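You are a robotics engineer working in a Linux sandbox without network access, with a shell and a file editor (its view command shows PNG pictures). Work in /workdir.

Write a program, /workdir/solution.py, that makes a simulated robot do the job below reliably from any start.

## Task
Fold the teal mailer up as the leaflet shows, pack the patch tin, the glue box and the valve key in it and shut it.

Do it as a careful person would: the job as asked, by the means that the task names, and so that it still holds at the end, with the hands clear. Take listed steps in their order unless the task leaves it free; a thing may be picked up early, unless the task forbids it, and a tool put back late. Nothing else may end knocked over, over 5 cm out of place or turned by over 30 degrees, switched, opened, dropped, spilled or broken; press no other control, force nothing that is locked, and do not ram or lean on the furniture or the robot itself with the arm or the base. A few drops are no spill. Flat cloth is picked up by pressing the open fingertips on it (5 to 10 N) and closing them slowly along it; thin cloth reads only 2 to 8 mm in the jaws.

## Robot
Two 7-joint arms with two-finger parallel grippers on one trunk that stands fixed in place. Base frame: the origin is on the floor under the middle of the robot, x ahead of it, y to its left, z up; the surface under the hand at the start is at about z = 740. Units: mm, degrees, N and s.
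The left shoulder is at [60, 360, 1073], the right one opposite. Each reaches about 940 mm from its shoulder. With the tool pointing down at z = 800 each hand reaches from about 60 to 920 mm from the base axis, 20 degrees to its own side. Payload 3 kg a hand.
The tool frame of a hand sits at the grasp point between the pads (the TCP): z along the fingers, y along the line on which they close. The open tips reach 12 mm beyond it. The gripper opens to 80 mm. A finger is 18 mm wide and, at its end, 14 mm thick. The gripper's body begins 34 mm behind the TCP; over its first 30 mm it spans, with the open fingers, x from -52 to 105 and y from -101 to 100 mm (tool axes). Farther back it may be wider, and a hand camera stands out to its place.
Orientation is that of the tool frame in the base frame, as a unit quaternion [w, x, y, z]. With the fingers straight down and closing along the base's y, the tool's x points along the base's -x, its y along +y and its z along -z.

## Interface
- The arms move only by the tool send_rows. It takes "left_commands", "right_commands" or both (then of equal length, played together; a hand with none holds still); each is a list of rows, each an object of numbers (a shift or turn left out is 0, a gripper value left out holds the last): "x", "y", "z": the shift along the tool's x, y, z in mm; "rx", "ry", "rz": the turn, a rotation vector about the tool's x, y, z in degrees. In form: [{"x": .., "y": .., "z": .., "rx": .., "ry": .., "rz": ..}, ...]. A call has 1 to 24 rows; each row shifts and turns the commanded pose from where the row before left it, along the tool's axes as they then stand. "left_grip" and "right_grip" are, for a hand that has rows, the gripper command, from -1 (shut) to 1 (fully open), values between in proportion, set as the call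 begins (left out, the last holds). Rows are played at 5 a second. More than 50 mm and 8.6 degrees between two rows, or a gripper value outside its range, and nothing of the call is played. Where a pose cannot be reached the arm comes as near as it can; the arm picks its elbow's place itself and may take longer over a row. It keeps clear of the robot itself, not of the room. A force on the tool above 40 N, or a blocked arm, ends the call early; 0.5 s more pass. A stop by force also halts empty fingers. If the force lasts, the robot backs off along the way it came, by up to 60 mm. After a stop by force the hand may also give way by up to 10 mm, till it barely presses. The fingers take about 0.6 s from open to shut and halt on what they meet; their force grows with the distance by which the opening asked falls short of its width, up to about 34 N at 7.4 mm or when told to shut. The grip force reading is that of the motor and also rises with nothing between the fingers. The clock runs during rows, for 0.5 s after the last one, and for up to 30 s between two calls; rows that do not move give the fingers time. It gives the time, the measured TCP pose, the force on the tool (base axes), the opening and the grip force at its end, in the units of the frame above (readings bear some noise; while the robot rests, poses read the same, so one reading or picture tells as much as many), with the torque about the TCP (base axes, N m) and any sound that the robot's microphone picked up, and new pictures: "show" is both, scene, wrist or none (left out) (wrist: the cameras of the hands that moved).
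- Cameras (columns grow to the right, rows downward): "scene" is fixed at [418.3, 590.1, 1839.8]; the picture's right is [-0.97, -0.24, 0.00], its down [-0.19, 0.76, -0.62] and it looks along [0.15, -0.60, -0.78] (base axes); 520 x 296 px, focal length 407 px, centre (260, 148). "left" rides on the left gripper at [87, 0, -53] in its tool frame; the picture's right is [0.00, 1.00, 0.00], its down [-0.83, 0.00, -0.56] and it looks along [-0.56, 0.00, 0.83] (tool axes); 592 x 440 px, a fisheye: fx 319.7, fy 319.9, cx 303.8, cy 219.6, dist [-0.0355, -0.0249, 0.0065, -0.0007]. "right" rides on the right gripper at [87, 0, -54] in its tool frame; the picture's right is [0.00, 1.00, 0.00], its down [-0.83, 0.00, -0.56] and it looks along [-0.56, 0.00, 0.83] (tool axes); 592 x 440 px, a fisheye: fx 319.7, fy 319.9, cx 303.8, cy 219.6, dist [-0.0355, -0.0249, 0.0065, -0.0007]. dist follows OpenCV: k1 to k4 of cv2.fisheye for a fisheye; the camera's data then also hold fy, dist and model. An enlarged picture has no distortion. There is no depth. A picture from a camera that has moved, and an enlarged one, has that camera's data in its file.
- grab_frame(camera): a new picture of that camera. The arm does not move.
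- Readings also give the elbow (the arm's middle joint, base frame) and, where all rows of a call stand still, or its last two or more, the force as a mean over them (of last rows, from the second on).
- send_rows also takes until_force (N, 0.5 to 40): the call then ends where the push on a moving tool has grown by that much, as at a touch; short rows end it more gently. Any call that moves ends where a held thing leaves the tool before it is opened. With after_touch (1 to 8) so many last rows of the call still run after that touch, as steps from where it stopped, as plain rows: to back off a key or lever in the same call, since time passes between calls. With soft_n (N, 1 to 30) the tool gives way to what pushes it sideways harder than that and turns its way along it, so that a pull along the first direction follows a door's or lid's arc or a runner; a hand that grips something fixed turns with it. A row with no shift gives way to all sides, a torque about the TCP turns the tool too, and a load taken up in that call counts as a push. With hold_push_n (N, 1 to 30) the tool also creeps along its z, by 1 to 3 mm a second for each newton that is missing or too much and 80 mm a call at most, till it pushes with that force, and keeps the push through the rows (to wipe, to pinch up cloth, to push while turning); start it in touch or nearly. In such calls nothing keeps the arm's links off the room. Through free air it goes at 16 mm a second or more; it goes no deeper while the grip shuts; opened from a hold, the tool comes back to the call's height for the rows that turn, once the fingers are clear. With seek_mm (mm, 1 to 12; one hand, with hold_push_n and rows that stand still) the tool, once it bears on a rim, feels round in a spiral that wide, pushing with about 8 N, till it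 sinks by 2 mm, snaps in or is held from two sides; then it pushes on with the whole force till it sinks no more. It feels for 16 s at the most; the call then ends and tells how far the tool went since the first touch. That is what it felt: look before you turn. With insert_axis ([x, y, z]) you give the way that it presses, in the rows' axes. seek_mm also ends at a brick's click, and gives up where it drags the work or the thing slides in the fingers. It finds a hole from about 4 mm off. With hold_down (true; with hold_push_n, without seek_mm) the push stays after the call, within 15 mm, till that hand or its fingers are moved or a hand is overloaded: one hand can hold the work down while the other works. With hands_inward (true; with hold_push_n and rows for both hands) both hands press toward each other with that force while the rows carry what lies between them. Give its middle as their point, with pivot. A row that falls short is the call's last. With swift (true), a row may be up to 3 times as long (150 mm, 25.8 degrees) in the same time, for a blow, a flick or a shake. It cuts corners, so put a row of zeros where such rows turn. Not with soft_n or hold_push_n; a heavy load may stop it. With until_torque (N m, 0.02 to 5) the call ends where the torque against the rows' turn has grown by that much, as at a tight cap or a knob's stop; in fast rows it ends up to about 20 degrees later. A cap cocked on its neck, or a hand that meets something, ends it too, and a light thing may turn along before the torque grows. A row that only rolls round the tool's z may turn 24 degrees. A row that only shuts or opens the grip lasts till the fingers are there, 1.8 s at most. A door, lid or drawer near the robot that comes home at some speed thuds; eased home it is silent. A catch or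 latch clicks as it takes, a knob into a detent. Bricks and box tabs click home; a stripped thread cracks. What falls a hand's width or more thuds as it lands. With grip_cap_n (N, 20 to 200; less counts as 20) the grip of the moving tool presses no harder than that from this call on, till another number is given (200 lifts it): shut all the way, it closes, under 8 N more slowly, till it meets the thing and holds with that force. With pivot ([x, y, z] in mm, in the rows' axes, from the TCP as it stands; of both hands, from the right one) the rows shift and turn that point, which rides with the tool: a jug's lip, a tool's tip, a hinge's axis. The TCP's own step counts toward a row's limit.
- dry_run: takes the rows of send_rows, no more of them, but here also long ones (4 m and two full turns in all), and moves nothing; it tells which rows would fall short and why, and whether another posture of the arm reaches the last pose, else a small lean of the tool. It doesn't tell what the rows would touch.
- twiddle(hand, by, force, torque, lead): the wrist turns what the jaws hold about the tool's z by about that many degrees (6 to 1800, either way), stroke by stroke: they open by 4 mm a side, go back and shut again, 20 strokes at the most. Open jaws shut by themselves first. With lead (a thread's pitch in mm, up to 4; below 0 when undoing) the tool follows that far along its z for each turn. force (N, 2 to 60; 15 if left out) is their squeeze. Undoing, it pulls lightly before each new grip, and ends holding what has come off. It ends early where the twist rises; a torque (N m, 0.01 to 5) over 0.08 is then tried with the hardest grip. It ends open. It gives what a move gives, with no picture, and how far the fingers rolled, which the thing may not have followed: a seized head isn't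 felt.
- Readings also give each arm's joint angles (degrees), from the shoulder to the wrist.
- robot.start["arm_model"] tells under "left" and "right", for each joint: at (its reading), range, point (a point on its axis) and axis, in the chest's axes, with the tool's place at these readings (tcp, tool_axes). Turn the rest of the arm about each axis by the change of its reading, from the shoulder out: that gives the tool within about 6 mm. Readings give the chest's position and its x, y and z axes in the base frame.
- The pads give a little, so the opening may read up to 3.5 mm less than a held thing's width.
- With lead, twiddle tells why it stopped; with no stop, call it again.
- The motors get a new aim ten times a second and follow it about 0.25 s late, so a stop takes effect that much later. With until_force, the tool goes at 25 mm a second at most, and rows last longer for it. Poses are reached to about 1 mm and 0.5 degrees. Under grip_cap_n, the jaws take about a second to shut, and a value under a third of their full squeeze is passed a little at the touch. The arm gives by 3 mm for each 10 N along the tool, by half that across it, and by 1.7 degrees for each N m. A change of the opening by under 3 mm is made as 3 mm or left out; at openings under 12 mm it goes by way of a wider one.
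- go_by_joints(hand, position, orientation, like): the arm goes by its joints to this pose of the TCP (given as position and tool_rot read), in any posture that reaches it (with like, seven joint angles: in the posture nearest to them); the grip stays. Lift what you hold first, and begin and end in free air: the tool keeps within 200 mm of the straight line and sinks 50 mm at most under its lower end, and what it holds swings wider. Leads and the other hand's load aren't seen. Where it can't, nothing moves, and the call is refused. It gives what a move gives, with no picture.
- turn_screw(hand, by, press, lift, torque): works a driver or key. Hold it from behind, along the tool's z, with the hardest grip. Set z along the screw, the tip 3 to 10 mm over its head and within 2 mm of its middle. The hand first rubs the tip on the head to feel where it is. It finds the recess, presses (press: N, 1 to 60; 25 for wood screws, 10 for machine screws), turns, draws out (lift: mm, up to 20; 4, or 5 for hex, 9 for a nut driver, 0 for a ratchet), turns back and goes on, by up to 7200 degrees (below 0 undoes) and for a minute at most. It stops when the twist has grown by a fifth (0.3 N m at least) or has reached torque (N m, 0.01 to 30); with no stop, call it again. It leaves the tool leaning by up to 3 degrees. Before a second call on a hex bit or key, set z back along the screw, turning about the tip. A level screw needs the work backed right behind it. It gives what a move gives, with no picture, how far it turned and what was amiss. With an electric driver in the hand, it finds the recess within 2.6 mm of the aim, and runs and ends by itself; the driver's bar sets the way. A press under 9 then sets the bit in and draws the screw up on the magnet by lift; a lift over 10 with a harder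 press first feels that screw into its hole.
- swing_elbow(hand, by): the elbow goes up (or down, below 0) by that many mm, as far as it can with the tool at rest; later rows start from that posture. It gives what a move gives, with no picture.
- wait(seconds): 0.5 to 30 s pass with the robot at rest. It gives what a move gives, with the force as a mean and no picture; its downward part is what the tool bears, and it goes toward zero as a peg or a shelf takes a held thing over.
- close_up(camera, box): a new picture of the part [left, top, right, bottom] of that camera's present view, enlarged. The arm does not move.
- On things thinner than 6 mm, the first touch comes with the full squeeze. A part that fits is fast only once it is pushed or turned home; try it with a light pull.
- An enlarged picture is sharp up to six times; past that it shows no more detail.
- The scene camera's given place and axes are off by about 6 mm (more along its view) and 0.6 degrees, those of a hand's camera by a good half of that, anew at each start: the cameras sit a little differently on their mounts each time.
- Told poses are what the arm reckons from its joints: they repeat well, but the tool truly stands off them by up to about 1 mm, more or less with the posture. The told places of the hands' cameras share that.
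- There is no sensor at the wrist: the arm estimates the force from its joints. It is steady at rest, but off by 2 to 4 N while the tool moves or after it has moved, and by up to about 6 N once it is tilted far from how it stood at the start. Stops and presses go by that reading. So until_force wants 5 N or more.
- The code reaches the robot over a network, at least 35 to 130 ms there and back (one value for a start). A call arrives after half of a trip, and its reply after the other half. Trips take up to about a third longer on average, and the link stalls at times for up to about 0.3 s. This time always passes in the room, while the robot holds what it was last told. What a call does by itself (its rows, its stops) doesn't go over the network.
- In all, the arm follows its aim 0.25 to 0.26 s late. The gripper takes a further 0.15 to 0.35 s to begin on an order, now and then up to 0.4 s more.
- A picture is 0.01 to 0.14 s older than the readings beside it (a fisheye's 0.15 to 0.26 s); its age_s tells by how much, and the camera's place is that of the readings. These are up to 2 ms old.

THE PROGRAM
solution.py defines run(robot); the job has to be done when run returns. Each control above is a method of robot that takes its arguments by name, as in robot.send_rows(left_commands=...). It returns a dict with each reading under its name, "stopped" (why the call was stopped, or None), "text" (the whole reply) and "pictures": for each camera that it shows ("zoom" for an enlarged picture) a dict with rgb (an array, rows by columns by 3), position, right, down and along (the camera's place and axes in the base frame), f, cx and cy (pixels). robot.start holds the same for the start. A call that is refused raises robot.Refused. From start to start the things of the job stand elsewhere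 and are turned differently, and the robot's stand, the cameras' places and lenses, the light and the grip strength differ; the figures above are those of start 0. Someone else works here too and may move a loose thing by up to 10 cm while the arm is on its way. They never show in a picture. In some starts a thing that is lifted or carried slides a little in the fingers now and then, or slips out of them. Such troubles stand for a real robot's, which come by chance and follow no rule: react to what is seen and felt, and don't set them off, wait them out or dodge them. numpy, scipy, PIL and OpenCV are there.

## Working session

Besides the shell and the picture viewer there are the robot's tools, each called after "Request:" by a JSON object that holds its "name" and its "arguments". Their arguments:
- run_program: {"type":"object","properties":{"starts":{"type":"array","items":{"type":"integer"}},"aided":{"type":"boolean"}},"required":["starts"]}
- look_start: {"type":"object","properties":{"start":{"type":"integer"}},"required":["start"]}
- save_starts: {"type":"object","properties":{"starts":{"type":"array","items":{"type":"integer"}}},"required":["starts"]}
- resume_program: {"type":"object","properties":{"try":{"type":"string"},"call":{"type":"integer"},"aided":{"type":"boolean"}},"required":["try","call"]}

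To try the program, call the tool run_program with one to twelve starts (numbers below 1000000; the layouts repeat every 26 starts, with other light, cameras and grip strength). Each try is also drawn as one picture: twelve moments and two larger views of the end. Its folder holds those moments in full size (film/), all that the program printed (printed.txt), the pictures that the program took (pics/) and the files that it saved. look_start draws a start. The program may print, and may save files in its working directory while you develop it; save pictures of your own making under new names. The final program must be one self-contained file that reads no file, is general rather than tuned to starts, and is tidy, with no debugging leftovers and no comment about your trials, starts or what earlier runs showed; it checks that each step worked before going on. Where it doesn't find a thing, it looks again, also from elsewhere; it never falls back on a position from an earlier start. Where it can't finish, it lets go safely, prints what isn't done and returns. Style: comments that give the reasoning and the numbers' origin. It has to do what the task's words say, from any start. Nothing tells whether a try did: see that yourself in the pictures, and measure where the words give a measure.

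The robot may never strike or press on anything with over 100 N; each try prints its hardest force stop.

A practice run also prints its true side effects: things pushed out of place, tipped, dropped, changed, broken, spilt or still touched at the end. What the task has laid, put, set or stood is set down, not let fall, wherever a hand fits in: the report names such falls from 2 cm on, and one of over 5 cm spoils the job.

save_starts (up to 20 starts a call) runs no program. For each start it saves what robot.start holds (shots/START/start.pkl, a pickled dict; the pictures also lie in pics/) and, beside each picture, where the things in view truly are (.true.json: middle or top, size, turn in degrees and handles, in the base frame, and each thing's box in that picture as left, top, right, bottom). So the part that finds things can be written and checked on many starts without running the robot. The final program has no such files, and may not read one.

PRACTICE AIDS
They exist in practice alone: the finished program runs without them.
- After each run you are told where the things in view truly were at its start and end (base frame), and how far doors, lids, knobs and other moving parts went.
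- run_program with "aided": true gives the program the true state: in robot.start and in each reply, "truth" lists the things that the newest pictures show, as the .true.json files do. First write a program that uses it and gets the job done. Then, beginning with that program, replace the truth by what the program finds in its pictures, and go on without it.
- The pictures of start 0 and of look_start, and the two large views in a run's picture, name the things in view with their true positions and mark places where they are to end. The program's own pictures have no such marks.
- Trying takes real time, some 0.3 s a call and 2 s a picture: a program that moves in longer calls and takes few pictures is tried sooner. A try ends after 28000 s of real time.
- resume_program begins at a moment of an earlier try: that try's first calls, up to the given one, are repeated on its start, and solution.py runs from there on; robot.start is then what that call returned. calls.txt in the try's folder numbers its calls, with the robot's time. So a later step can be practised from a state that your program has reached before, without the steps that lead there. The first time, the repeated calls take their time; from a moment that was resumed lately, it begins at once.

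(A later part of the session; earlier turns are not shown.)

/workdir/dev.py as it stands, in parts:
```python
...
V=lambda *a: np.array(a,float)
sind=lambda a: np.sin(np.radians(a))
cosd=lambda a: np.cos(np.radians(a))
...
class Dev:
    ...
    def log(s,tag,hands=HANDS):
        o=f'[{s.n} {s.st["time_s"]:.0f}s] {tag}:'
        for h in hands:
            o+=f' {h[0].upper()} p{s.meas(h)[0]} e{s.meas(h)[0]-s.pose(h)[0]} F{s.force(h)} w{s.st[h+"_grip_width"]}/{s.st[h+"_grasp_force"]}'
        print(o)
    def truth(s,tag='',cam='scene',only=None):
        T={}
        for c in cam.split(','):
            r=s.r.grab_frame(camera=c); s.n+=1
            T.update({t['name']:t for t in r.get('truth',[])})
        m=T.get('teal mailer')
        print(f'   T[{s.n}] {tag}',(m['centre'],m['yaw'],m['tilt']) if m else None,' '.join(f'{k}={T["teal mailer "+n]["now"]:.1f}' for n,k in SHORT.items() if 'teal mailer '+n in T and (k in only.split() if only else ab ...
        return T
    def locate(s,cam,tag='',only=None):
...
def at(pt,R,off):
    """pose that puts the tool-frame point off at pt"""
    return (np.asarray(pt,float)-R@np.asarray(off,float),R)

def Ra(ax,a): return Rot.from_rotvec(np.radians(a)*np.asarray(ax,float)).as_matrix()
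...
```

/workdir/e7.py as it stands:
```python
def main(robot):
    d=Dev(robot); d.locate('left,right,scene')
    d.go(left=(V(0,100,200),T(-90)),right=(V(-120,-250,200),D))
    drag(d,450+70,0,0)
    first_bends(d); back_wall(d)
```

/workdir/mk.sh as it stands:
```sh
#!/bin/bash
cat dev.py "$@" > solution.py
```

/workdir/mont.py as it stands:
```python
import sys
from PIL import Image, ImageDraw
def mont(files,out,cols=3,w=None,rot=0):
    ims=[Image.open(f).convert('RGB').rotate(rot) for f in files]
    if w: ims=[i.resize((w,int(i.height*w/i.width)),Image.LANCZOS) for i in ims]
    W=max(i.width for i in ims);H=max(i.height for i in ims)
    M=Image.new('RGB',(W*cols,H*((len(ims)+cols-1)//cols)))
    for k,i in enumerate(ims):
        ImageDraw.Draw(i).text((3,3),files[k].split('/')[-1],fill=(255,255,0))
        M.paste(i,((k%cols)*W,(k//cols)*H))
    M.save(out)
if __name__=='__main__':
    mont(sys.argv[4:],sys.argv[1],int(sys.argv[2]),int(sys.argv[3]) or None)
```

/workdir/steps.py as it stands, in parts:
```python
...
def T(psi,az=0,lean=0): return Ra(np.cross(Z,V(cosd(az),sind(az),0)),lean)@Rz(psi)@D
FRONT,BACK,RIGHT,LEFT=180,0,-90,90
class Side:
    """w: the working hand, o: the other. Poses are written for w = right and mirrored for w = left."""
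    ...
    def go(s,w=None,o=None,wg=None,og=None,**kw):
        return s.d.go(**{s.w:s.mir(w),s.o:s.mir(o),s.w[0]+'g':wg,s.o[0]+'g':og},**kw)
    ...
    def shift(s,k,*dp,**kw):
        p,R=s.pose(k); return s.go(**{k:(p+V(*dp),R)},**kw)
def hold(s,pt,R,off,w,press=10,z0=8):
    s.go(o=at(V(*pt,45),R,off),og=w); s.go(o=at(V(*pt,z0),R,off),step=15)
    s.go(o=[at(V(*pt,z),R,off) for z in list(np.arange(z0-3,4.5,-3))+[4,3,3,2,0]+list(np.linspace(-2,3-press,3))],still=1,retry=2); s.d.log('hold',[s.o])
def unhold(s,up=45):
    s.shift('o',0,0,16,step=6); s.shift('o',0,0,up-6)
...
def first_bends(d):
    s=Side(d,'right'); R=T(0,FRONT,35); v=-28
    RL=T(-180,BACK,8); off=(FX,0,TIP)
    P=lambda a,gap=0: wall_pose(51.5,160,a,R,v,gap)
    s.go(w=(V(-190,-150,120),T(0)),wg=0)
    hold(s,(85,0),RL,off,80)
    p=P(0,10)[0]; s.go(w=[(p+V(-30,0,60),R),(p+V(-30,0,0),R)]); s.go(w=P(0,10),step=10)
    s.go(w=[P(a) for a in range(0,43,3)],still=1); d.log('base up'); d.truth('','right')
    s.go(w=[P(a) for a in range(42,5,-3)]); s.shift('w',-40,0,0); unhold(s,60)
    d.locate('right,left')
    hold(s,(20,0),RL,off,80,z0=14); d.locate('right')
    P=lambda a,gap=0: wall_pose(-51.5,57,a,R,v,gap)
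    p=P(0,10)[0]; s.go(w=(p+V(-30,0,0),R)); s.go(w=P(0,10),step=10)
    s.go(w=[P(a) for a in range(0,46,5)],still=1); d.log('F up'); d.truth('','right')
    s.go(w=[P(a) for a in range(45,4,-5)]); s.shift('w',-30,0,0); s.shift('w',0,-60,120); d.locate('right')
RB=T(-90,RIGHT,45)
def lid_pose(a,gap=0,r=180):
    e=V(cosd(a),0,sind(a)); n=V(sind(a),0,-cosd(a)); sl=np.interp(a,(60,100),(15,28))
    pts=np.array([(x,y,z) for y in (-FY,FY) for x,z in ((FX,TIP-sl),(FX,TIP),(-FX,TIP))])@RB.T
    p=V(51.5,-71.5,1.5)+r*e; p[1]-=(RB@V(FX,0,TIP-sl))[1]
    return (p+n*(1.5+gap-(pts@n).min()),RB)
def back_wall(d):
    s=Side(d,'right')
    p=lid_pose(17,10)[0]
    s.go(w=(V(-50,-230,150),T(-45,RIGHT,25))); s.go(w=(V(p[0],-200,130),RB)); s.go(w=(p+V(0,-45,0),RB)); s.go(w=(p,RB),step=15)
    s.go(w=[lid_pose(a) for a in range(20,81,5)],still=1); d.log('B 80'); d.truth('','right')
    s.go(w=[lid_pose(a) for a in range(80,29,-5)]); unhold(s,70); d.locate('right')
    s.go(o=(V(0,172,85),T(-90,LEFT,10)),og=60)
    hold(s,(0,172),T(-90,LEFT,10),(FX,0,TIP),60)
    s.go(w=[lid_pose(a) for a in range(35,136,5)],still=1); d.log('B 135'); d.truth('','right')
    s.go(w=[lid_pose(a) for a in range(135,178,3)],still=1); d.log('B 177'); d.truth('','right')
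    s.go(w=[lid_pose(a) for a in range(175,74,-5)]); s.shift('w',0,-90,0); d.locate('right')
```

Request:
{"name": "run_program", "arguments": {"starts": [15], "aided": true}}

```text
start 15: the program ran to its end; ended at 75 s after 51 calls; force stops 1, the hardest at 40 N; side effects: rk box is still touched; rk box lid is still touched; rk box flap is still touched; picture: runs/029_start15/film.png
truly, at the start (base frame, mm): teal mailer middle [571.0, 50.0, 742.0], turned -90.0 degrees; patch tin middle [810.0, 338.0, 748.0], turned 35.0 degrees; teal mailer inside top [575.0, 50.0, 743.0], turned -90.0 degrees; glue box middle [575.0, -290.0, 748.0], turned 49.0 degrees; valve key middle [660.0, -222.0, 748.0], turned -101.0 degrees; teal mailer left inner wall middle [573.0, 232.0, 742.0], turned to -0.0 degrees (shut 90.0, open 0.0); teal mailer left wall top middle [573.0, 200.0, 742.0], turned to -0.0 degrees (shut 90.0, open 0.0); teal mailer left outer wall middle [572.0, 168.0, 742.0], turned to 0.0 degrees (shut 90.0, open 0.0); teal mailer left back ear middle [651.0, 157.0, 741.0], turned to 0.0 degrees (shut 90.0, open 0.0); teal mailer right inner wall middle [570.0, -131.0, 742.0], turned to -0.0 degrees (shut 90.0, open 0.0); teal mailer left front ear middle [493.0, 159.0, 742.0], turned to 0.0 degrees (shut 90.0, open 0.0); teal mailer right wall top middle [570.0, -99.0, 742.0], turned to -0.0 degrees (shut 90.0, open 0.0); teal mailer left lid wing middle [732.0, 147.0, 741.0], turned to 0.0 degrees (shut 90.0, open 0.0); teal mailer right outer wall middle [570.0, -67.0, 742.0], turned to 0.0 degrees (shut 90.0, open 0.0); teal mailer right front ear middle [491.0, -56.0, 742.0], turned to 0.0 degrees (shut 90.0, open 0.0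); teal mailer right back ear middle [649.0, -58.0, 741.0], turned to -0.0 degrees (shut 90.0, open 0.0)
truly, at the end (base frame, mm): teal mailer middle [519.0, 16.0, 742.0], turned -97.0 degrees; patch tin middle [810.0, 338.0, 748.0], turned 35.0 degrees; teal mailer inside top [523.0, 15.0, 744.0], turned -97.0 degrees; glue box middle [575.0, -290.0, 748.0], turned 49.0 degrees; valve key middle [660.0, -222.0, 748.0], turned -101.0 degrees; teal mailer back wall middle [596.0, 7.0, 757.0], turned to 28.2 degrees (shut 90.0, open 0.0); teal mailer tuck flap middle [678.0, -2.0, 880.0], turned to 18.3 degrees (shut 90.0, open 0.0); teal mailer right lid wing middle [636.0, -96.0, 814.0], turned to 0.0 degrees (shut 90.0, open 0.0); teal mailer front wall middle [441.0, 25.0, 751.0], turned to 18.5 degrees (shut 90.0, open 0.0); teal mailer right outer wall middle [506.0, -101.0, 743.0], turned to 0.3 degrees (shut 90.0, open 0.0); teal mailer right back ear middle [582.0, -100.0, 757.0], turned to 0.0 degrees (shut 90.0, open 0.0); teal mailer lid middle [647.0, 1.0, 813.0], turned to 30.1 degrees (shut 90.0, open 0.0); teal mailer right front ear middle [430.0, -82.0, 752.0], turned to 0.0 degrees (shut 90.0, open 0.0); teal mailer right wall top middle [502.0, -133.0, 744.0], turned to 0.0 degrees (shut 90.0, open 0.0); teal mailer left outer wall middle [533.0, 132.0, 742.0], turned to 0.4 degrees (shut 90.0, open 0.0); teal mailer left back ear middle [607.0, 114.0, 755.0], turned to 0.0 degrees (shut 90.0, open 0.0)
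truly, parts that move: teal mailer left inner wall turns from 90 (shut) to 0 (open) degrees: -0 at the start, -0 to -0 on the way, -0 at the end; teal mailer left wall top turns from 90 (shut) to 0 (open) degrees: -0 at the start, -0 to -0 on the way, -0 at the end; teal mailer left outer wall turns from 90 (shut) to 0 (open) degrees: 0 at the start, 0 to 1.8 on the way, 0.4 at the end; teal mailer left back ear turns from 90 (shut) to 0 (open) degrees: 0 at the start, 0 to 0 on the way, 0 at the end; teal mailer right inner wall turns from 90 (shut) to 0 (open) degrees: -0 at the start, -0 to -0 on the way, 0 at the end; teal mailer left front ear turns from 90 (shut) to 0 (open) degrees: 0 at the start, 0 to 0 on the way, 0 at the end; teal mailer right wall top turns from 90 (shut) to 0 (open) degrees: -0 at the start, -0 to -0 on the way, 0 at the end; teal mailer left lid wing turns from 90 (shut) to 0 (open) degrees: 0 at the start, 0 to 0 on the way, 0 at the end
   T[3]  ([571.0, 50.0, 742.0], -90.0, 0) 
[7 10s] hold: L p[ 0.6 -0.5 14.8] e[ 0.6 -0.5  6.6] F[-3.5  1.2 16.3] w79.9/0.0
[9 14s] drag: L p[-50.3 -51.2  15.1] e[ 3.6 -0.6  6.9] F[ 3.9  1.  10.5] w79.9/0.0
   T[12]  ([528.0, 13.0, 742.0], -89.0, 0) 
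[15 21s] hold: L p[-0.1 -0.5 14.9] e[-0.1 -0.5  6.7] F[-2.   1.9 16.7] w79.9/0.1
[17 24s] drag: L p[ -7.6 -13.9  15.1] e[3.7 0.2 6.9] F[ 3.8  0.2 13. ] w79.9/0.0
   T[20]  ([520.0, 2.0, 742.0], -89.0, 0) 
[24 33s] hold: L p[78.3 -0.3 15.9] e[ 0.4 -0.3  9.6] F[-5.2  4.8 22.2] w79.9/0.0
[27 42s] base up: L p[79.3 -0.8 16. ] e[ 1.3 -0.8  9.7] F[-4.1  1.8 20.4] w79.9/0.1 R p[-73.6 -28.1 101.1] e[ 0.4 -0.1  1. ] F[-0.7 -1.3 -1.8] w0.0/29.0
   T[28]  ([534.0, 0.0, 775.0], -89.0, 40) F=5.4 B=39.4 lo=1.1 ro=1.1
   T[34]  ([523.0, 0.0, 754.0], -89.0, 14) F=1.3 B=14.1 lo=1.2 ro=1.2
[37 54s] hold: L p[12.6 -0.6 15.6] e[-0.4 -0.6  9.3] F[-8.3  5.9 23.9] w79.9/0.0
   T[38]  ([521.0, 0.0, 741.0], -89.0, 0) F=1.3 B=13.6 lo=0.7 ro=0.7
[41 58s] F up: L p[15.6 -0.9 15.8] e[ 0.9 -1.1  9.5] F[-3.3  0.6 23.2] w79.9/0.0 R p[-99.9 -28.1  33.4] e[-1.5 -0.1 -0. ] F[-3.5 -0.2 -2.2] w0.0/29.4
   T[42]  ([523.0, -1.0, 741.0], -89.0, 0) F=42.6 B=13.7 lo=0.7 ro=0.7
   T[46]  ([523.0, -1.0, 741.0], -89.0, 0) F=18.8 B=13.7 lo=0.7 ro=0.7
  ! 51 stopped in row 11 (left hand): the force on the tool passed its limit at 40 N (the readings are from after the stop); the commanded pose is now the measured one
[51 75s] short: L p[12.1 -2.  17.1] e[-1.1 -3.3 10.8] F[-3.8 -0.2  1.4] w79.9/0.1 R p[162.8 -78.  144. ] e[0. 0. 0.] F[ 0.9 -0.6 -2.5] w0.0/30.0
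{'left': [13.0, 42.7, 23.4, 111.3, -25.0, 33.9, -126.5], 'right': [148.6, -55.0, -123.6, 105.3, 2.7, 29.9, 93.5]}
ABORT
```

```bash
cd /workdir && cat > col.py <<'E'
from dev import *
exec(open('/workdir/steps.py').read())
import cv2
def mirv(P): return [(u,-v) for u,v in P]
EAR=[(54.5,85),(54.5,128),(58.5,131.5),(91,131.5),(104.5,107.5),(106,85)]
WING=[(112,77),(114.5,88),(122,100),(133,111),(146,120),(154,124),(184,124),(201,77)]
PAN={'base':(None,None,None,[(-51.5,-88),(51.5,-88),(51.5,88),(-51.5,88)]),
 'F':('base',(-51.5,0),(0,1,0),[(-51.5,-85.5),(-51.5,85.5),(-108.5,85.5),(-108.5,12),(-100,8.5),(-96.5,0),(-100,-8.5),(-108.5,-12),(-108.5,-85.5)]),
 'B':('base',(51.5,0),(0,-1,0),[(51.5,-85.5),(109,-85.5),(109,85.5),(51.5,85.5)]),
 'lid':('B',(109,0),(0,-1,0),[(109,-77),(209,-77),(209,77),(109,77)]),
 'tuck':('lid',(209,0),(0,-1,0),[(209,-71.5),(239,-71.5),(253,-65.5),(259,-51.5),(259,51.5),(253,65.5),(239,71.5),(209,71.5)])}
for c,g in (('l',1),('r',-1)):
    m=(lambda P:P) if g>0 else mirv; ax=(g,0,0)
    PAN[c+'fe']=('F',(0,85*g),ax,m([(-u,v) for u,v in EAR])); PAN[c+'be']=('B',(0,85*g),ax,m(EAR)); PAN[c+'w']=('lid',(0,77*g),ax,m(WING))
    PAN[c+'o']=('base',(0,88*g),ax,m([(-52.5,88),(52.5,88),(52.5,146),(-52.5,146)]))
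    PAN[c+'t']=(c+'o',(0,146*g),ax,m([(-48.5,146),(48.5,146),(48.5,153),(-48.5,153)]))
    PAN[c+'i']=(c+'t',(0,153*g),ax,m([(-48.3,153),(48.3,153),(45.3,207.5),(10,207.5),(10,210.5),(-10,210.5),(-10,207.5),(-45.3,207.5)]))
def xf(k,A):
    par,h,ax,_=PAN[k]
    if par is None: return A.get('R',np.eye(3)),A.get('t',np.zeros(3))
    R0,t0=xf(par,A); a=A.get(k,A.get(k[0]+'i',0) if k in('lt','rt') else 0); R=Ra(ax,a); h=V(*h,1.5)
    return R0@R,R0@(h-R@h)+t0
def pt(k,A,u,v,z=1.5):
    R,t=xf(k,A); return R@V(u,v,z)+t
_S={}
def samples(k):
    if k not in _S:
        P=np.array(PAN[k][3],float); o=[]
        for a,b in zip(P,np.roll(P,-1,0)): o+=list(np.linspace(a,b,int(np.linalg.norm(a-b)/1.5)+2))
        for u in np.arange(P[:,0].min(),P[:,0].max(),2.5):
            for v in np.arange(P[:,1].min(),P[:,1].max(),2.5):
                if cv2.pointPolygonTest(P.astype(np.float32),(float(u),float(v)),False)>0: o.append((u,v))
        _S[k]=np.c_[o,np.full(len(o),1.5)]
    return _S[k]
def parts(w):
    h=w/2; P={}
    for n,g in (('f+',1),('f-',-1)):
        P[n]=[((-8.8,8.8),sorted((g*h,g*(h+14))),(-6,12.2)),((-9.5,9.5),sorted((g*(h+1),g*(h+18))),(-20,-6)),((-10.5,10.5),sorted((g*(h+1),g*(h+24))),(-36,-20))]
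    P['body']=[((-19,19),(-101,101),(-50,-34)),((-25,25),(-101,101),(-85,-50)),((-31,31),(-90,90),(-102,-85))]
    P['l7']=[((-44,44),(-44,44),(-260,-102))]
    P['blk']=[((-52,-20),(-16,16),(-83,-45))]
    P['cam']=[((70,105),(-22,22),(-72,-35)),((20,80),(-15,15),(-100,-70))]
    return P
def sdf(X,b):
    b=np.array(b,float); q=np.abs(X-b.mean(1))-(b[:,1]-b[:,0])/2
    return np.linalg.norm(np.maximum(q,0),axis=1)+np.minimum(q.max(1),0)
def hpts(pose,w):
    p,R=pose; o={}
    for n,bs in parts(w).items():
        X=[]
        for b in bs:
            g=[np.linspace(lo,hi,max(2,int((hi-lo)/6)+1)) for lo,hi in b]; G=np.stack(np.meshgrid(*g),-1).reshape(-1,3); X.append(G[sdf(G,b)>-.1])
        o[n]=np.vstack(X)@R.T+p
    return o
def chk(pose,w,A,lim=8,other=None,skip=''):
    p,R=pose; out=[]
    for k in PAN:
        if k in skip.split(): continue
        Rk,t=xf(k,A); X=(samples(k)@Rk.T+t-p)@R
        for n,bs in parts(w).items():
            d=min(sdf(X,b).min() for b in bs)-1.5
            if d<lim: out.append((round(d,1),n,k))
    H=hpts(pose,w)
    for n,X in H.items():
        if X[:,2].min()<lim: out.append((round(X[:,2].min(),1),n,'TABLE'))
    if other is not None:
        (p2,R2),w2=other
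        for n,X in H.items():
            for n2,bs in parts(w2).items():
                d=min(sdf((X-p2)@R2,b).min() for b in bs)
                if d<lim+10: out.append((round(d,1),n,'O'+n2))
    return ' '.join(f'{n}/{k}:{d}' for d,n,k in sorted(out))
def draw(fn,hands,A,views=((180,25),(-90,5),(180,89.9)),s=1.3,c=V(0,0,70),size=480):
    ims=[]
    for az,el in views:
        e=V(cosd(az)*cosd(el),sind(az)*cosd(el),sind(el)); r=np.cross(Z,e); r/=np.linalg.norm(r); up=np.cross(e,r); F=[]
        for k in PAN:
            Rk,t=xf(k,A); P=np.c_[PAN[k][3],np.full(len(PAN[k][3]),1.5)]@Rk.T+t; F.append((P,(150,140,20)))
        for ((p,R),w),col in zip(hands,((60,60,220),(40,160,40))):
            for n,bs in parts(w).items():
                for b in bs:
                    for i in range(3):
                        for j in (0,1):
                            q=np.zeros((4,3)); q[:,i]=b[i][j]; q[:,(i+1)%3]=np.array(b[(i+1)%3])[[0,0,1,1]]; q[:,(i+2)%3]=np.array(b[(i+2)%3])[[0,1,1,0]]; F.append((q@R.T+p,col))
        im=np.full((size,size,3),255,np.uint8)
        for P,col in F: cv2.polylines(im,[np.int32(np.c_[size/2+s*(P-c)@r,size/2-s*(P-c)@up]*8)],True,col,1,cv2.LINE_AA,3)
        ims.append(im)
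    cv2.imwrite(fn,np.hstack(ims))
if __name__=='__main__':
    for B in (30,45,60,70,80,90):
        print(B,chk(at(V(20,0,3),T(-180,BACK,8),(FX,0,TIP)),80,dict(B=B,F=19),skip='base'),'|',chk(at(V(-15,0,3),T(0,FRONT,10),(FX,0,TIP)),80,dict(B=B,F=19),skip='base'),'|',chk(lid_pose(B),0,dict(B=B,F=19),other=(at(V(-15,0,3),T(0,FRONT,10),(FX,0,TIP)),80)))
    for B in range(30,181,15):
        print(B,chk(at(V(0,172,3),T(-90,LEFT,10),(FX,0,TIP)),60,dict(B=B,F=19),skip='li'),'|',chk(lid_pose(B),0,dict(B=B,F=19),other=(at(V(0,172,3),T(-90,LEFT,10),(FX,0,TIP)),60)))
E
python col.py
```

```text
30 cam/lid:-4.9 f+/TABLE:3.0 f-/TABLE:3.0 cam/B:7.4 | f+/TABLE:3.0 f-/TABLE:3.0 | f-/tuck:-0.3 f+/tuck:4.7
45 cam/lid:-18.3 cam/B:-3.1 f+/TABLE:3.0 f-/TABLE:3.0 | f+/TABLE:3.0 f-/TABLE:3.0 | f-/tuck:-0.2
60 cam/lid:-6.6 f+/TABLE:3.0 f-/TABLE:3.0 cam/B:6.8 | f+/TABLE:3.0 f-/TABLE:3.0 | f-/tuck:-0.1
70 cam/lid:-15.4 f+/TABLE:3.0 f-/TABLE:3.0 | f+/TABLE:3.0 f-/TABLE:3.0 | f-/tuck:-1.6
80 cam/lid:-15.9 l7/lid:-1.4 l7/tuck:0.2 f+/TABLE:3.0 f-/TABLE:3.0 | f+/TABLE:3.0 f-/TABLE:3.0 | f-/tuck:-3.1 f-/lid:6.9
90 l7/tuck:-34.2 l7/lid:-27.2 cam/lid:-9.2 body/lid:-7.1 body/lw:-7.1 body/rw:-7.1 f+/TABLE:3.0 f-/TABLE:3.0 body/B:6.1 body/lbe:7.8 body/rbe:7.8 | f+/TABLE:3.0 f-/TABLE:3.0 | f-/tuck:-3.7 f-/lid:6.3
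30 f+/TABLE:3.0 f-/TABLE:3.0 f+/lt:3.4 f-/lt:3.4 | f-/tuck:-0.3 f+/tuck:4.7
45 f+/TABLE:3.0 f-/TABLE:3.0 f+/lt:3.4 f-/lt:3.4 | f-/tuck:-0.2
60 f+/TABLE:3.0 f-/TABLE:3.0 f+/lt:3.4 f-/lt:3.4 | f-/tuck:-0.1
75 f+/TABLE:3.0 f-/TABLE:3.0 f+/lt:3.4 f-/lt:3.4 | f-/tuck:-2.4
90 f+/TABLE:3.0 f-/TABLE:3.0 f+/lt:3.4 f-/lt:3.4 | f-/tuck:-3.7 f-/lid:6.3
105 f+/TABLE:3.0 f-/TABLE:3.0 f+/lt:3.4 f-/lt:3.4 blk/lw:6.8 | f-/tuck:0.1
120 blk/lw:0.1 f+/TABLE:3.0 f-/TABLE:3.0 f+/lt:3.4 f-/lt:3.4 | f-/tuck:0.2
135 blk/lw:-0.1 f+/TABLE:3.0 f-/TABLE:3.0 f+/lt:3.4 f-/lt:3.4 | f-/tuck:0.1
150 f+/TABLE:3.0 f-/TABLE:3.0 f+/lt:3.4 f-/lt:3.4 | f-/tuck:0.0 f+/tuck:7.0
165 f+/TABLE:3.0 f-/TABLE:3.0 f+/lt:3.4 f-/lt:3.4 | f-/tuck:0.0 f+/tuck:3.8
180 f+/TABLE:3.0 f-/TABLE:3.0 f+/lt:3.4 f-/lt:3.4 | f+/tuck:0.0 f-/tuck:0.0 f+/TABLE:3.0 f-/TABLE:3.0 f+/F:3.6 f+/rfe:4.1 f+/lid:7.2
```

```bash
cd /workdir && python - <<'E'
s=open('steps.py').read()
s=s.replace("""s.shift('w',0,-60,120); d.locate('right')
""","""s.shift('w',0,-60,120); d.locate('right'); unhold(s,90)
""").replace("""    p=lid_pose(17,10)[0]
""","""    p=lid_pose(15,10)[0]
    s.go(w=(V(-150,-230,180),T(0)),o=(V(10,30,110),T(-90,LEFT,5))); s.go(o=(V(-5,0,100),T(0,FRONT,10)))
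    hold(s,(-15,0),T(0,FRONT,10),(FX,0,TIP),80,z0=20)
""").replace("sl=np.interp(a,(60,100),(15,28))","sl=np.interp(a,(60,100),(15,22))")
open('steps.py','w').write(s)
E
./mk.sh steps.py e7.py; cat > e8.py <<'E'
def main(robot):
    d=Dev(robot); d.locate('left,right')
    unhold(Side(d,'right'),90); back_wall(d)
E
./mk.sh steps.py e8.py
```

```text
(no output)
```

Request:
{"name": "resume_program", "arguments": {"try": "029_start15", "call": 46, "aided": true}}

```text
start 15: the program ran to its end; ended at 119 s after 31 calls; force stops 1, the hardest at 43 N; side effects: rk box left dust is still touched; rk box left inner is still touched; picture: runs/030_start15/film.png
truly, at the start (base frame, mm): teal mailer middle [571.0, 50.0, 742.0], turned -90.0 degrees; patch tin middle [810.0, 338.0, 748.0], turned 35.0 degrees; teal mailer inside top [575.0, 50.0, 743.0], turned -90.0 degrees; glue box middle [575.0, -290.0, 748.0], turned 49.0 degrees; valve key middle [660.0, -222.0, 748.0], turned -101.0 degrees; teal mailer left inner wall middle [573.0, 232.0, 742.0], turned to -0.0 degrees (shut 90.0, open 0.0); teal mailer left wall top middle [573.0, 200.0, 742.0], turned to -0.0 degrees (shut 90.0, open 0.0); teal mailer left outer wall middle [572.0, 168.0, 742.0], turned to 0.0 degrees (shut 90.0, open 0.0); teal mailer left back ear middle [651.0, 157.0, 741.0], turned to 0.0 degrees (shut 90.0, open 0.0); teal mailer right inner wall middle [570.0, -131.0, 742.0], turned to -0.0 degrees (shut 90.0, open 0.0); teal mailer left front ear middle [493.0, 159.0, 742.0], turned to 0.0 degrees (shut 90.0, open 0.0); teal mailer right wall top middle [570.0, -99.0, 742.0], turned to -0.0 degrees (shut 90.0, open 0.0); teal mailer left lid wing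 middle [732.0, 147.0, 741.0], turned to 0.0 degrees (shut 90.0, open 0.0); teal mailer right outer wall middle [570.0, -67.0, 742.0], turned to 0.0 degrees (shut 90.0, open 0.0); teal mailer right front ear middle [491.0, -56.0, 742.0], turned to 0.0 degrees (shut 90.0, open 0.0); teal mailer right back ear middle [649.0, -58.0, 741.0], turned to -0.0 degrees (shut 90.0, open 0.0)
truly, at the end (base frame, mm): teal mailer middle [520.0, -3.0, 742.0], turned -91.0 degrees; patch tin middle [810.0, 338.0, 748.0], turned 35.0 degrees; teal mailer inside top [524.0, -3.0, 743.0], turned -91.0 degrees; glue box middle [575.0, -290.0, 748.0], turned 49.0 degrees; valve key middle [660.0, -222.0, 748.0], turned -101.0 degrees; teal mailer left inner wall middle [523.0, 178.0, 741.0], turned to 0.3 degrees (shut 90.0, open 0.0); teal mailer left wall top middle [522.0, 147.0, 741.0], turned to -0.3 degrees (shut 90.0, open 0.0); teal mailer left outer wall middle [522.0, 114.0, 742.0], turned to -0.0 degrees (shut 90.0, open 0.0); teal mailer left back ear middle [562.0, 104.0, 767.0], turned to -1.4 degrees (shut 90.0, open 0.0); teal mailer left lid wing middle [506.0, 94.0, 820.0], turned to 17.4 degrees (shut 90.0, open 0.0); teal mailer left front ear middle [443.0, 105.0, 748.0], turned to 1.3 degrees (shut 90.0, open 0.0); teal mailer back wall middle [560.0, -4.0, 768.0], turned to 113.8 degrees (shut 90.0, open 0.0); teal mailer right lid wing middle [507.0, -101.0, 825.0], turned to 0.3 degrees (shut 90.0, open 0.0); teal mailer right back ear middle [559.0, -111.0, 767.0], turned to -1.2 degrees (shut 90.0, open 0.0); teal mailer lid middle [508.0, -3.0, 825.0], turned to 28.7 degrees (shut 90.0, open 0.0); teal mailer front wall middle [440.0, -2.0, 748.0], turned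 to 13.5 degrees (shut 90.0, open 0.0)
truly, parts that move: teal mailer left inner wall turns from 90 (shut) to 0 (open) degrees: -0 at the start, -0 to 2.1 on the way, 0.3 at the end; teal mailer left wall top turns from 90 (shut) to 0 (open) degrees: -0 at the start, -0.4 to 2.2 on the way, -0.3 at the end; teal mailer left outer wall turns from 90 (shut) to 0 (open) degrees: 0 at the start, 0 to 1.8 on the way, -0 at the end; teal mailer left back ear turns from 90 (shut) to 0 (open) degrees: 0 at the start, -10.7 to 0 on the way, -1.4 at the end; teal mailer right inner wall turns from 90 (shut) to 0 (open) degrees: -0 at the start, -0 to -0 on the way, 0 at the end; teal mailer left front ear turns from 90 (shut) to 0 (open) degrees: 0 at the start, 0 to 1.4 on the way, 1.3 at the end; teal mailer right wall top turns from 90 (shut) to 0 (open) degrees: -0 at the start, -0 to -0 on the way, -0 at the end; teal mailer left lid wing turns from 90 (shut) to 0 (open) degrees: 0 at the start, -35.6 to 17.6 on the way, 17.4 at the end
   T[2]  ([523.0, -1.0, 741.0], -89.0, 0) F=18.8 B=13.7 lo=0.7 ro=0.7
  ! 9 stopped in row 14 (left hand): the force on the tool passed its limit at 43 N (the readings are from after the stop); the commanded pose is now the measured one
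[10 79s] hold: L p[-8.2 -0.2 16.1] e[ 0.2 -0.2  9.6] F[-7.1  7.6 26.1] w79.9/0.0
[15 91s] B 80: L p[-7.6 -0.5 16.2] e[ 0.8 -0.5  9.7] F[-3.7  5.4 25.3] w79.9/0.1 R p[100.6 -75.4 176.9] e[ 1.  -2.1  1.1] F[ 0.3 -1.5 -1.3] w0.0/30.0
   T[16]  ([524.0, -2.0, 741.0], -88.0, 0) F=18.6 B=73.5 lid=9.0 tuck=1.1
   T[20]  ([524.0, -2.0, 741.0], -88.0, 0) F=18.6 B=32.9 lid=0.8 tuck=1.1
[24 104s] hold: L p[ -0.1 165.6  16.1] e[-0.1  0.1  9.6] F[-7.1  1.4 27.6] w60.2/1.0
[25 109s] B 135: L p[  0.1 165.4  16.1] e[ 0.1 -0.1  9.6] F[-6.9  1.8 27.9] w60.2/0.9 R p[-59.9 -72.3 145.6] e[ 0.4 -1.6  1.3] F[ 0.3 -2.2  0.3] w0.0/29.3
   T[26]  ([523.0, -2.0, 754.0], -89.0, 5) lfe=0.7 lbe=-1.5 lo=1.2 lt=2.2 li=2.1 lid=9.1 lw=-35.6 tuck=1.1
[27 113s] B 177: L p[  1.6 165.7  16.2] e[1.6 0.3 9.7] F[-5.2  3.  25.7] w60.5/1.6 R p[-126.   -73.2   28.7] e[ 1.3 -2.4  0.7] F[-1.  -6.3  2.1] w0.0/29.6
   T[28]  ([511.0, -4.0, 742.0], -93.0, 0) F=10.8 lfe=1.4 lbe=-10.7 lid=49.0 lw=-15.5 tuck=-1.0
   T[31]  ([520.0, -3.0, 742.0], -91.0, 0) F=13.5 B=113.8 lfe=1.3 lbe=-1.4 rbe=-1.2 lid=28.7 lw=17.4
```

```bash
cd /workdir && ls runs/030_start15/film runs/030_start15/pics && python mont.py pics/m.png 3 0 runs/030_start15/film/0[6-9]* runs/030_start15/film/1*
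```

```text
runs/030_start15/film:
00_0s.png
01_13s.png
02_24s.png
03_29s.png
04_42s.png
05_53s.png
06_65s.png
07_78s.png
08_91s.png
09_96s.png
10_109s.png
11_119s.png

runs/030_start15/pics:
057_right.json
057_right.png
058_left.json
058_left.png
059_right.json
059_right.png
078_right.json
078_right.png
083_right.json
083_right.png
091_right.json
091_right.png
093_right.json
093_right.png
097_right.json
097_right.png
```

View /workdir/pics/m.png

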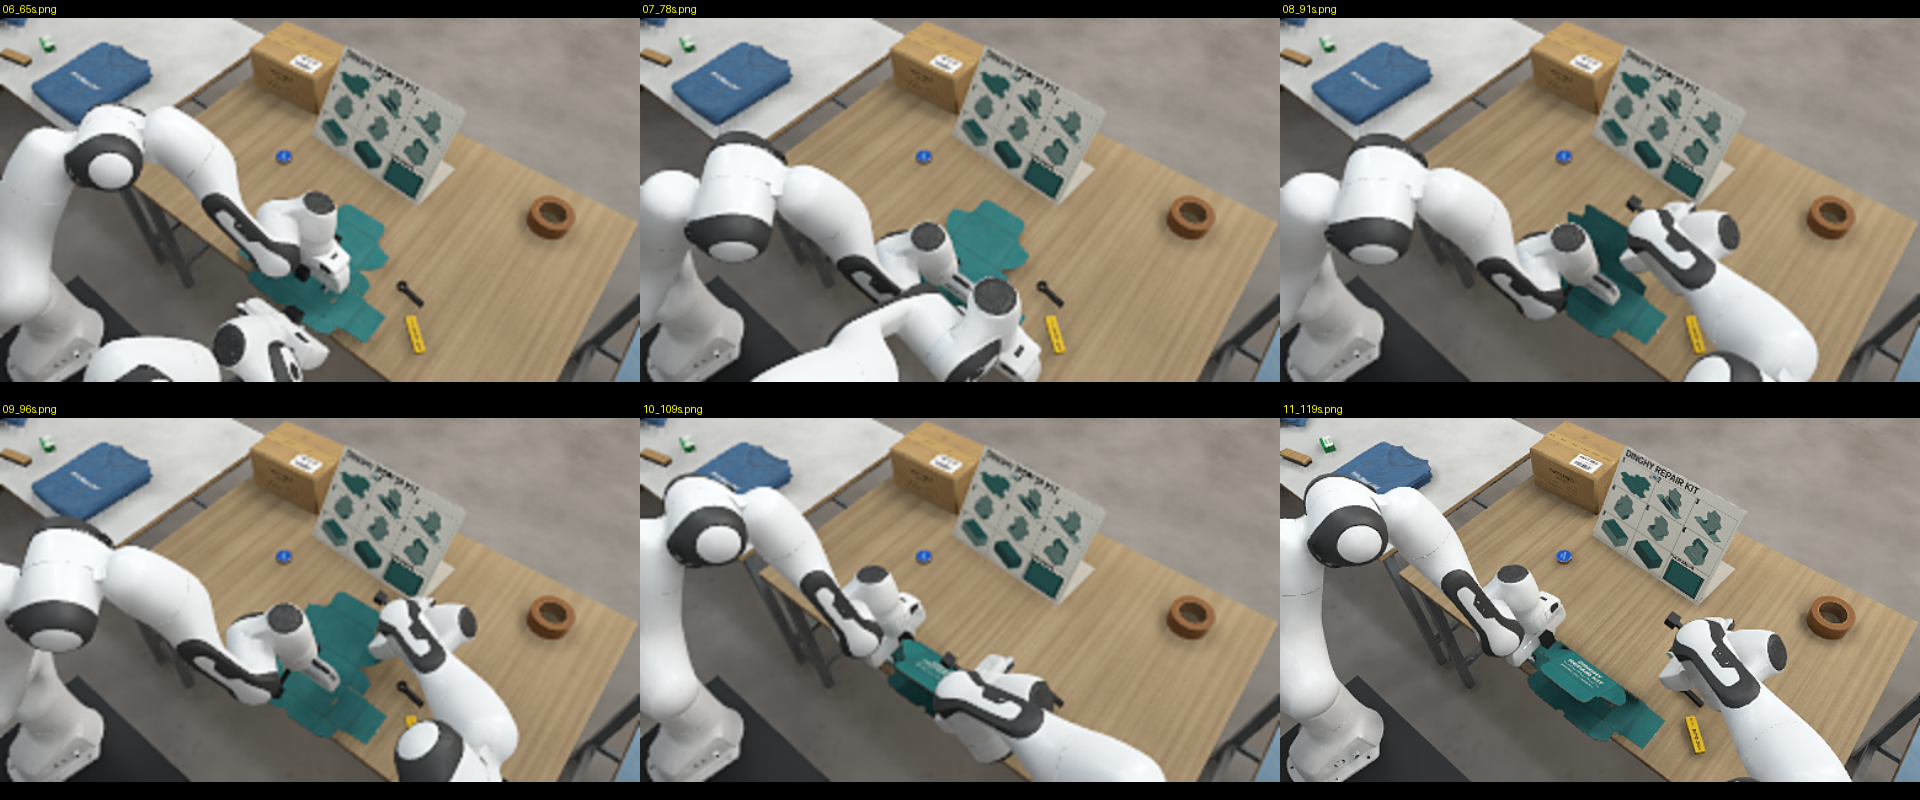

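```bash
cd /workdir && sed -i 's/def hold(s,pt,R,off,w,press=10/def hold(s,pt,R,off,w,press=7/' steps.py && cat > e8.py <<'E'
def main(robot):
    d=Dev(robot); d.locate('left,right'); s=Side(d,'right')
    s.go(o=(V(0,190,85),T(-90,LEFT,16)),og=60)
    hold(s,(0,192),T(-90,LEFT,16),(FX,0,TIP),60)
    s.go(w=[lid_pose(a) for a in range(35,126,5)],still=1); d.log('B 125'); d.truth('','right,left')
    a0=125
    for a in (135,145,155,165,175):
        s.go(w=[lid_pose(b) for b in range(a0+2,a+1,2)],still=1); a0=a; d.log('B %d'%a); d.truth('','left')
    d.r.grab_frame(camera='scene')
    s.go(w=[lid_pose(a) for a in range(175,64,-5)]); s.shift('w',0,-90,0); d.locate('right,left')
E
./mk.sh steps.py e8.py
```

```text
(no output)
```

Request:
{"name": "resume_program", "arguments": {"try": "030_start15", "call": 66, "aided": true}}

```text
start 15: the program ran to its end; ended at 126 s after 24 calls; force stops 1, the hardest at 43 N; side effects: rk box left inner is still touched; picture: runs/031_start15/film.png
truly, at the start (base frame, mm): teal mailer middle [571.0, 50.0, 742.0], turned -90.0 degrees; patch tin middle [810.0, 338.0, 748.0], turned 35.0 degrees; teal mailer inside top [575.0, 50.0, 743.0], turned -90.0 degrees; glue box middle [575.0, -290.0, 748.0], turned 49.0 degrees; valve key middle [660.0, -222.0, 748.0], turned -101.0 degrees; teal mailer left inner wall middle [573.0, 232.0, 742.0], turned to -0.0 degrees (shut 90.0, open 0.0); teal mailer left wall top middle [573.0, 200.0, 742.0], turned to -0.0 degrees (shut 90.0, open 0.0); teal mailer left outer wall middle [572.0, 168.0, 742.0], turned to 0.0 degrees (shut 90.0, open 0.0); teal mailer left back ear middle [651.0, 157.0, 741.0], turned to 0.0 degrees (shut 90.0, open 0.0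); teal mailer right inner wall middle [570.0, -131.0, 742.0], turned to -0.0 degrees (shut 90.0, open 0.0); teal mailer left front ear middle [493.0, 159.0, 742.0], turned to 0.0 degrees (shut 90.0, open 0.0); teal mailer right wall top middle [570.0, -99.0, 742.0], turned to -0.0 degrees (shut 90.0, open 0.0); teal mailer left lid wing middle [732.0, 147.0, 741.0], turned to 0.0 degrees (shut 90.0, open 0.0); teal mailer right outer wall middle [570.0, -67.0, 742.0], turned to 0.0 degrees (shut 90.0, open 0.0); teal mailer right front ear middle [491.0, -56.0, 742.0], turned to 0.0 degrees (shut 90.0, open 0.0); teal mailer right back ear middle [649.0, -58.0, 741.0], turned to -0.0 degrees (shut 90.0, open 0.0)
truly, at the end (base frame, mm): teal mailer middle [510.0, -2.0, 742.0], turned -93.0 degrees; patch tin middle [810.0, 338.0, 748.0], turned 35.0 degrees; teal mailer inside top [514.0, -2.0, 743.0], turned -93.0 degrees; glue box middle [575.0, -290.0, 748.0], turned 49.0 degrees; valve key middle [660.0, -222.0, 748.0], turned -101.0 degrees; teal mailer left inner wall middle [519.0, 179.0, 741.0], turned to 0.1 degrees (shut 90.0, open 0.0); teal mailer left wall top middle [517.0, 147.0, 741.0], turned to -0.1 degrees (shut 90.0, open 0.0); teal mailer left outer wall middle [516.0, 115.0, 742.0], turned to -0.0 degrees (shut 90.0, open 0.0); teal mailer left back ear middle [569.0, 102.0, 769.0], turned to -1.1 degrees (shut 90.0, open 0.0); teal mailer left front ear middle [437.0, 109.0, 748.0], turned to 1.4 degrees (shut 90.0, open 0.0); teal mailer left lid wing middle [557.0, 94.0, 847.0], turned to 0.0 degrees (shut 90.0, open 0.0); teal mailer right lid wing middle [547.0, -102.0, 847.0], turned to 0.0 degrees (shut 90.0, open 0.0); teal mailer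 right back ear middle [559.0, -112.0, 769.0], turned to -1.1 degrees (shut 90.0, open 0.0); teal mailer back wall middle [564.0, -5.0, 771.0], turned to 84.7 degrees (shut 90.0, open 0.0); teal mailer front wall middle [430.0, 2.0, 748.0], turned to 13.5 degrees (shut 90.0, open 0.0); teal mailer lid middle [552.0, -4.0, 847.0], turned to 22.2 degrees (shut 90.0, open 0.0)
truly, parts that move: teal mailer left inner wall turns from 90 (shut) to 0 (open) degrees: -0 at the start, -0 to 1.1 on the way, 0.1 at the end; teal mailer left wall top turns from 90 (shut) to 0 (open) degrees: -0 at the start, -0.2 to 2.2 on the way, -0.1 at the end; teal mailer left outer wall turns from 90 (shut) to 0 (open) degrees: 0 at the start, 0 to 3.3 on the way, -0 at the end; teal mailer left back ear turns from 90 (shut) to 0 (open) degrees: 0 at the start, -13.9 to 0 on the way, -1.1 at the end; teal mailer right inner wall turns from 90 (shut) to 0 (open) degrees: -0 at the start, -0 to -0 on the way, 0 at the end; teal mailer left front ear turns from 90 (shut) to 0 (open) degrees: 0 at the start, 0 to 1.4 on the way, 1.4 at the end; teal mailer right wall top turns from 90 (shut) to 0 (open) degrees: -0 at the start, -0 to -0 on the way, -0 at the end; teal mailer left lid wing turns from 90 (shut) to 0 (open) degrees: 0 at the start, 0 to 0 on the way, 0 at the end
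   T[2]  ([524.0, -2.0, 741.0], -88.0, 0) F=18.6 B=32.9 lid=0.8 tuck=1.1
[6 104s] hold: L p[  0.1 186.6  16.7] e[ 0.1 -0.3  6.5] F[-5.3 -0.3 19.1] w60.2/0.3
[7 109s] B 125: L p[  0.2 186.4  16.7] e[ 0.2 -0.5  6.5] F[-4.9 -0.3 18.9] w60.2/0.4 R p[-34.1 -71.8 161.4] e[ 0.  -1.   0.1] F[ 1.6 -2.  -0.1] w0.0/29.1
   T[9]  ([523.0, -2.0, 752.0], -89.0, 5) lbe=-0.9 lo=1.6 lt=1.9 li=1.1 lid=7.2 tuck=1.1
[10 111s] B 135: L p[  0.2 186.4  16.7] e[ 0.2 -0.5  6.5] F[-4.8 -0.3 19. ] w60.2/0.2 R p[-59.7 -72.1 144.2] e[ 0.5 -1.3 -0.1] F[-0.6 -2.   0.8] w0.0/29.6
   T[11]  ([523.0, -2.0, 753.0], -89.0, 5) lbe=-2.5 lo=2.1 lt=2.2 li=1.1 lid=7.2 tuck=1.1
[12 113s] B 145: L p[  0.2 186.3  16.7] e[ 0.2 -0.6  6.5] F[-4.7 -0.5 19.1] w60.2/0.8 R p[-83.1 -71.4 122.7] e[ 0.4 -0.6  0.2] F[ 1.5 -1.7 -0.2] w0.0/29.3
   T[13]  ([521.0, -2.0, 754.0], -89.0, 6) F=18.6 lbe=-4.7 lo=3.3 lt=1.7 li=1.0 lid=12.6 tuck=1.1
[14 115s] B 155: L p[  0.5 186.5  16.7] e[ 0.5 -0.4  6.5] F[-4.  -0.1 18.7] w60.2/1.0 R p[-102.5  -72.3   97.1] e[ 0.3 -1.5  0.6] F[ 1.6 -4.8  1.7] w0.0/28.6
   T[15]  ([515.0, -2.0, 746.0], -91.0, 3) F=18.6 lfe=1.4 lbe=-8.1 lo=3.1 lid=18.8 tuck=1.1
[16 117s] B 165: L p[  0.9 186.8  16.8] e[ 0.9 -0.1  6.6] F[-2.9  0.7 18.5] w60.2/0.1 R p[-116.3  -72.1   67.4] e[ 1.1 -1.3  0.5] F[ 1.4 -2.8  1.8] w0.0/29.2
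   T[17]  ([510.0, -2.0, 742.0], -93.0, 0) F=18.6 lfe=1.4 lbe=-10.7 lid=30.1 tuck=1.1
[18 119s] B 175: L p[  1.  186.6  16.8] e[ 1.  -0.3  6.6] F[-2.7  0.3 18.4] w60.2/0.3 R p[-125.4  -71.4   35.7] e[ 0.9 -0.6  1.1] F[ 1.9 -2.5  2.1] w0.0/29.9
   T[19]  ([507.0, -2.0, 742.0], -94.0, 0) F=12.9 lfe=1.4 lbe=-13.9 lid=46.8
   T[23]  ([510.0, -2.0, 742.0], -93.0, 0) F=13.5 B=84.7 lfe=1.4 lbe=-1.1 rbe=-1.1 lid=22.2
```

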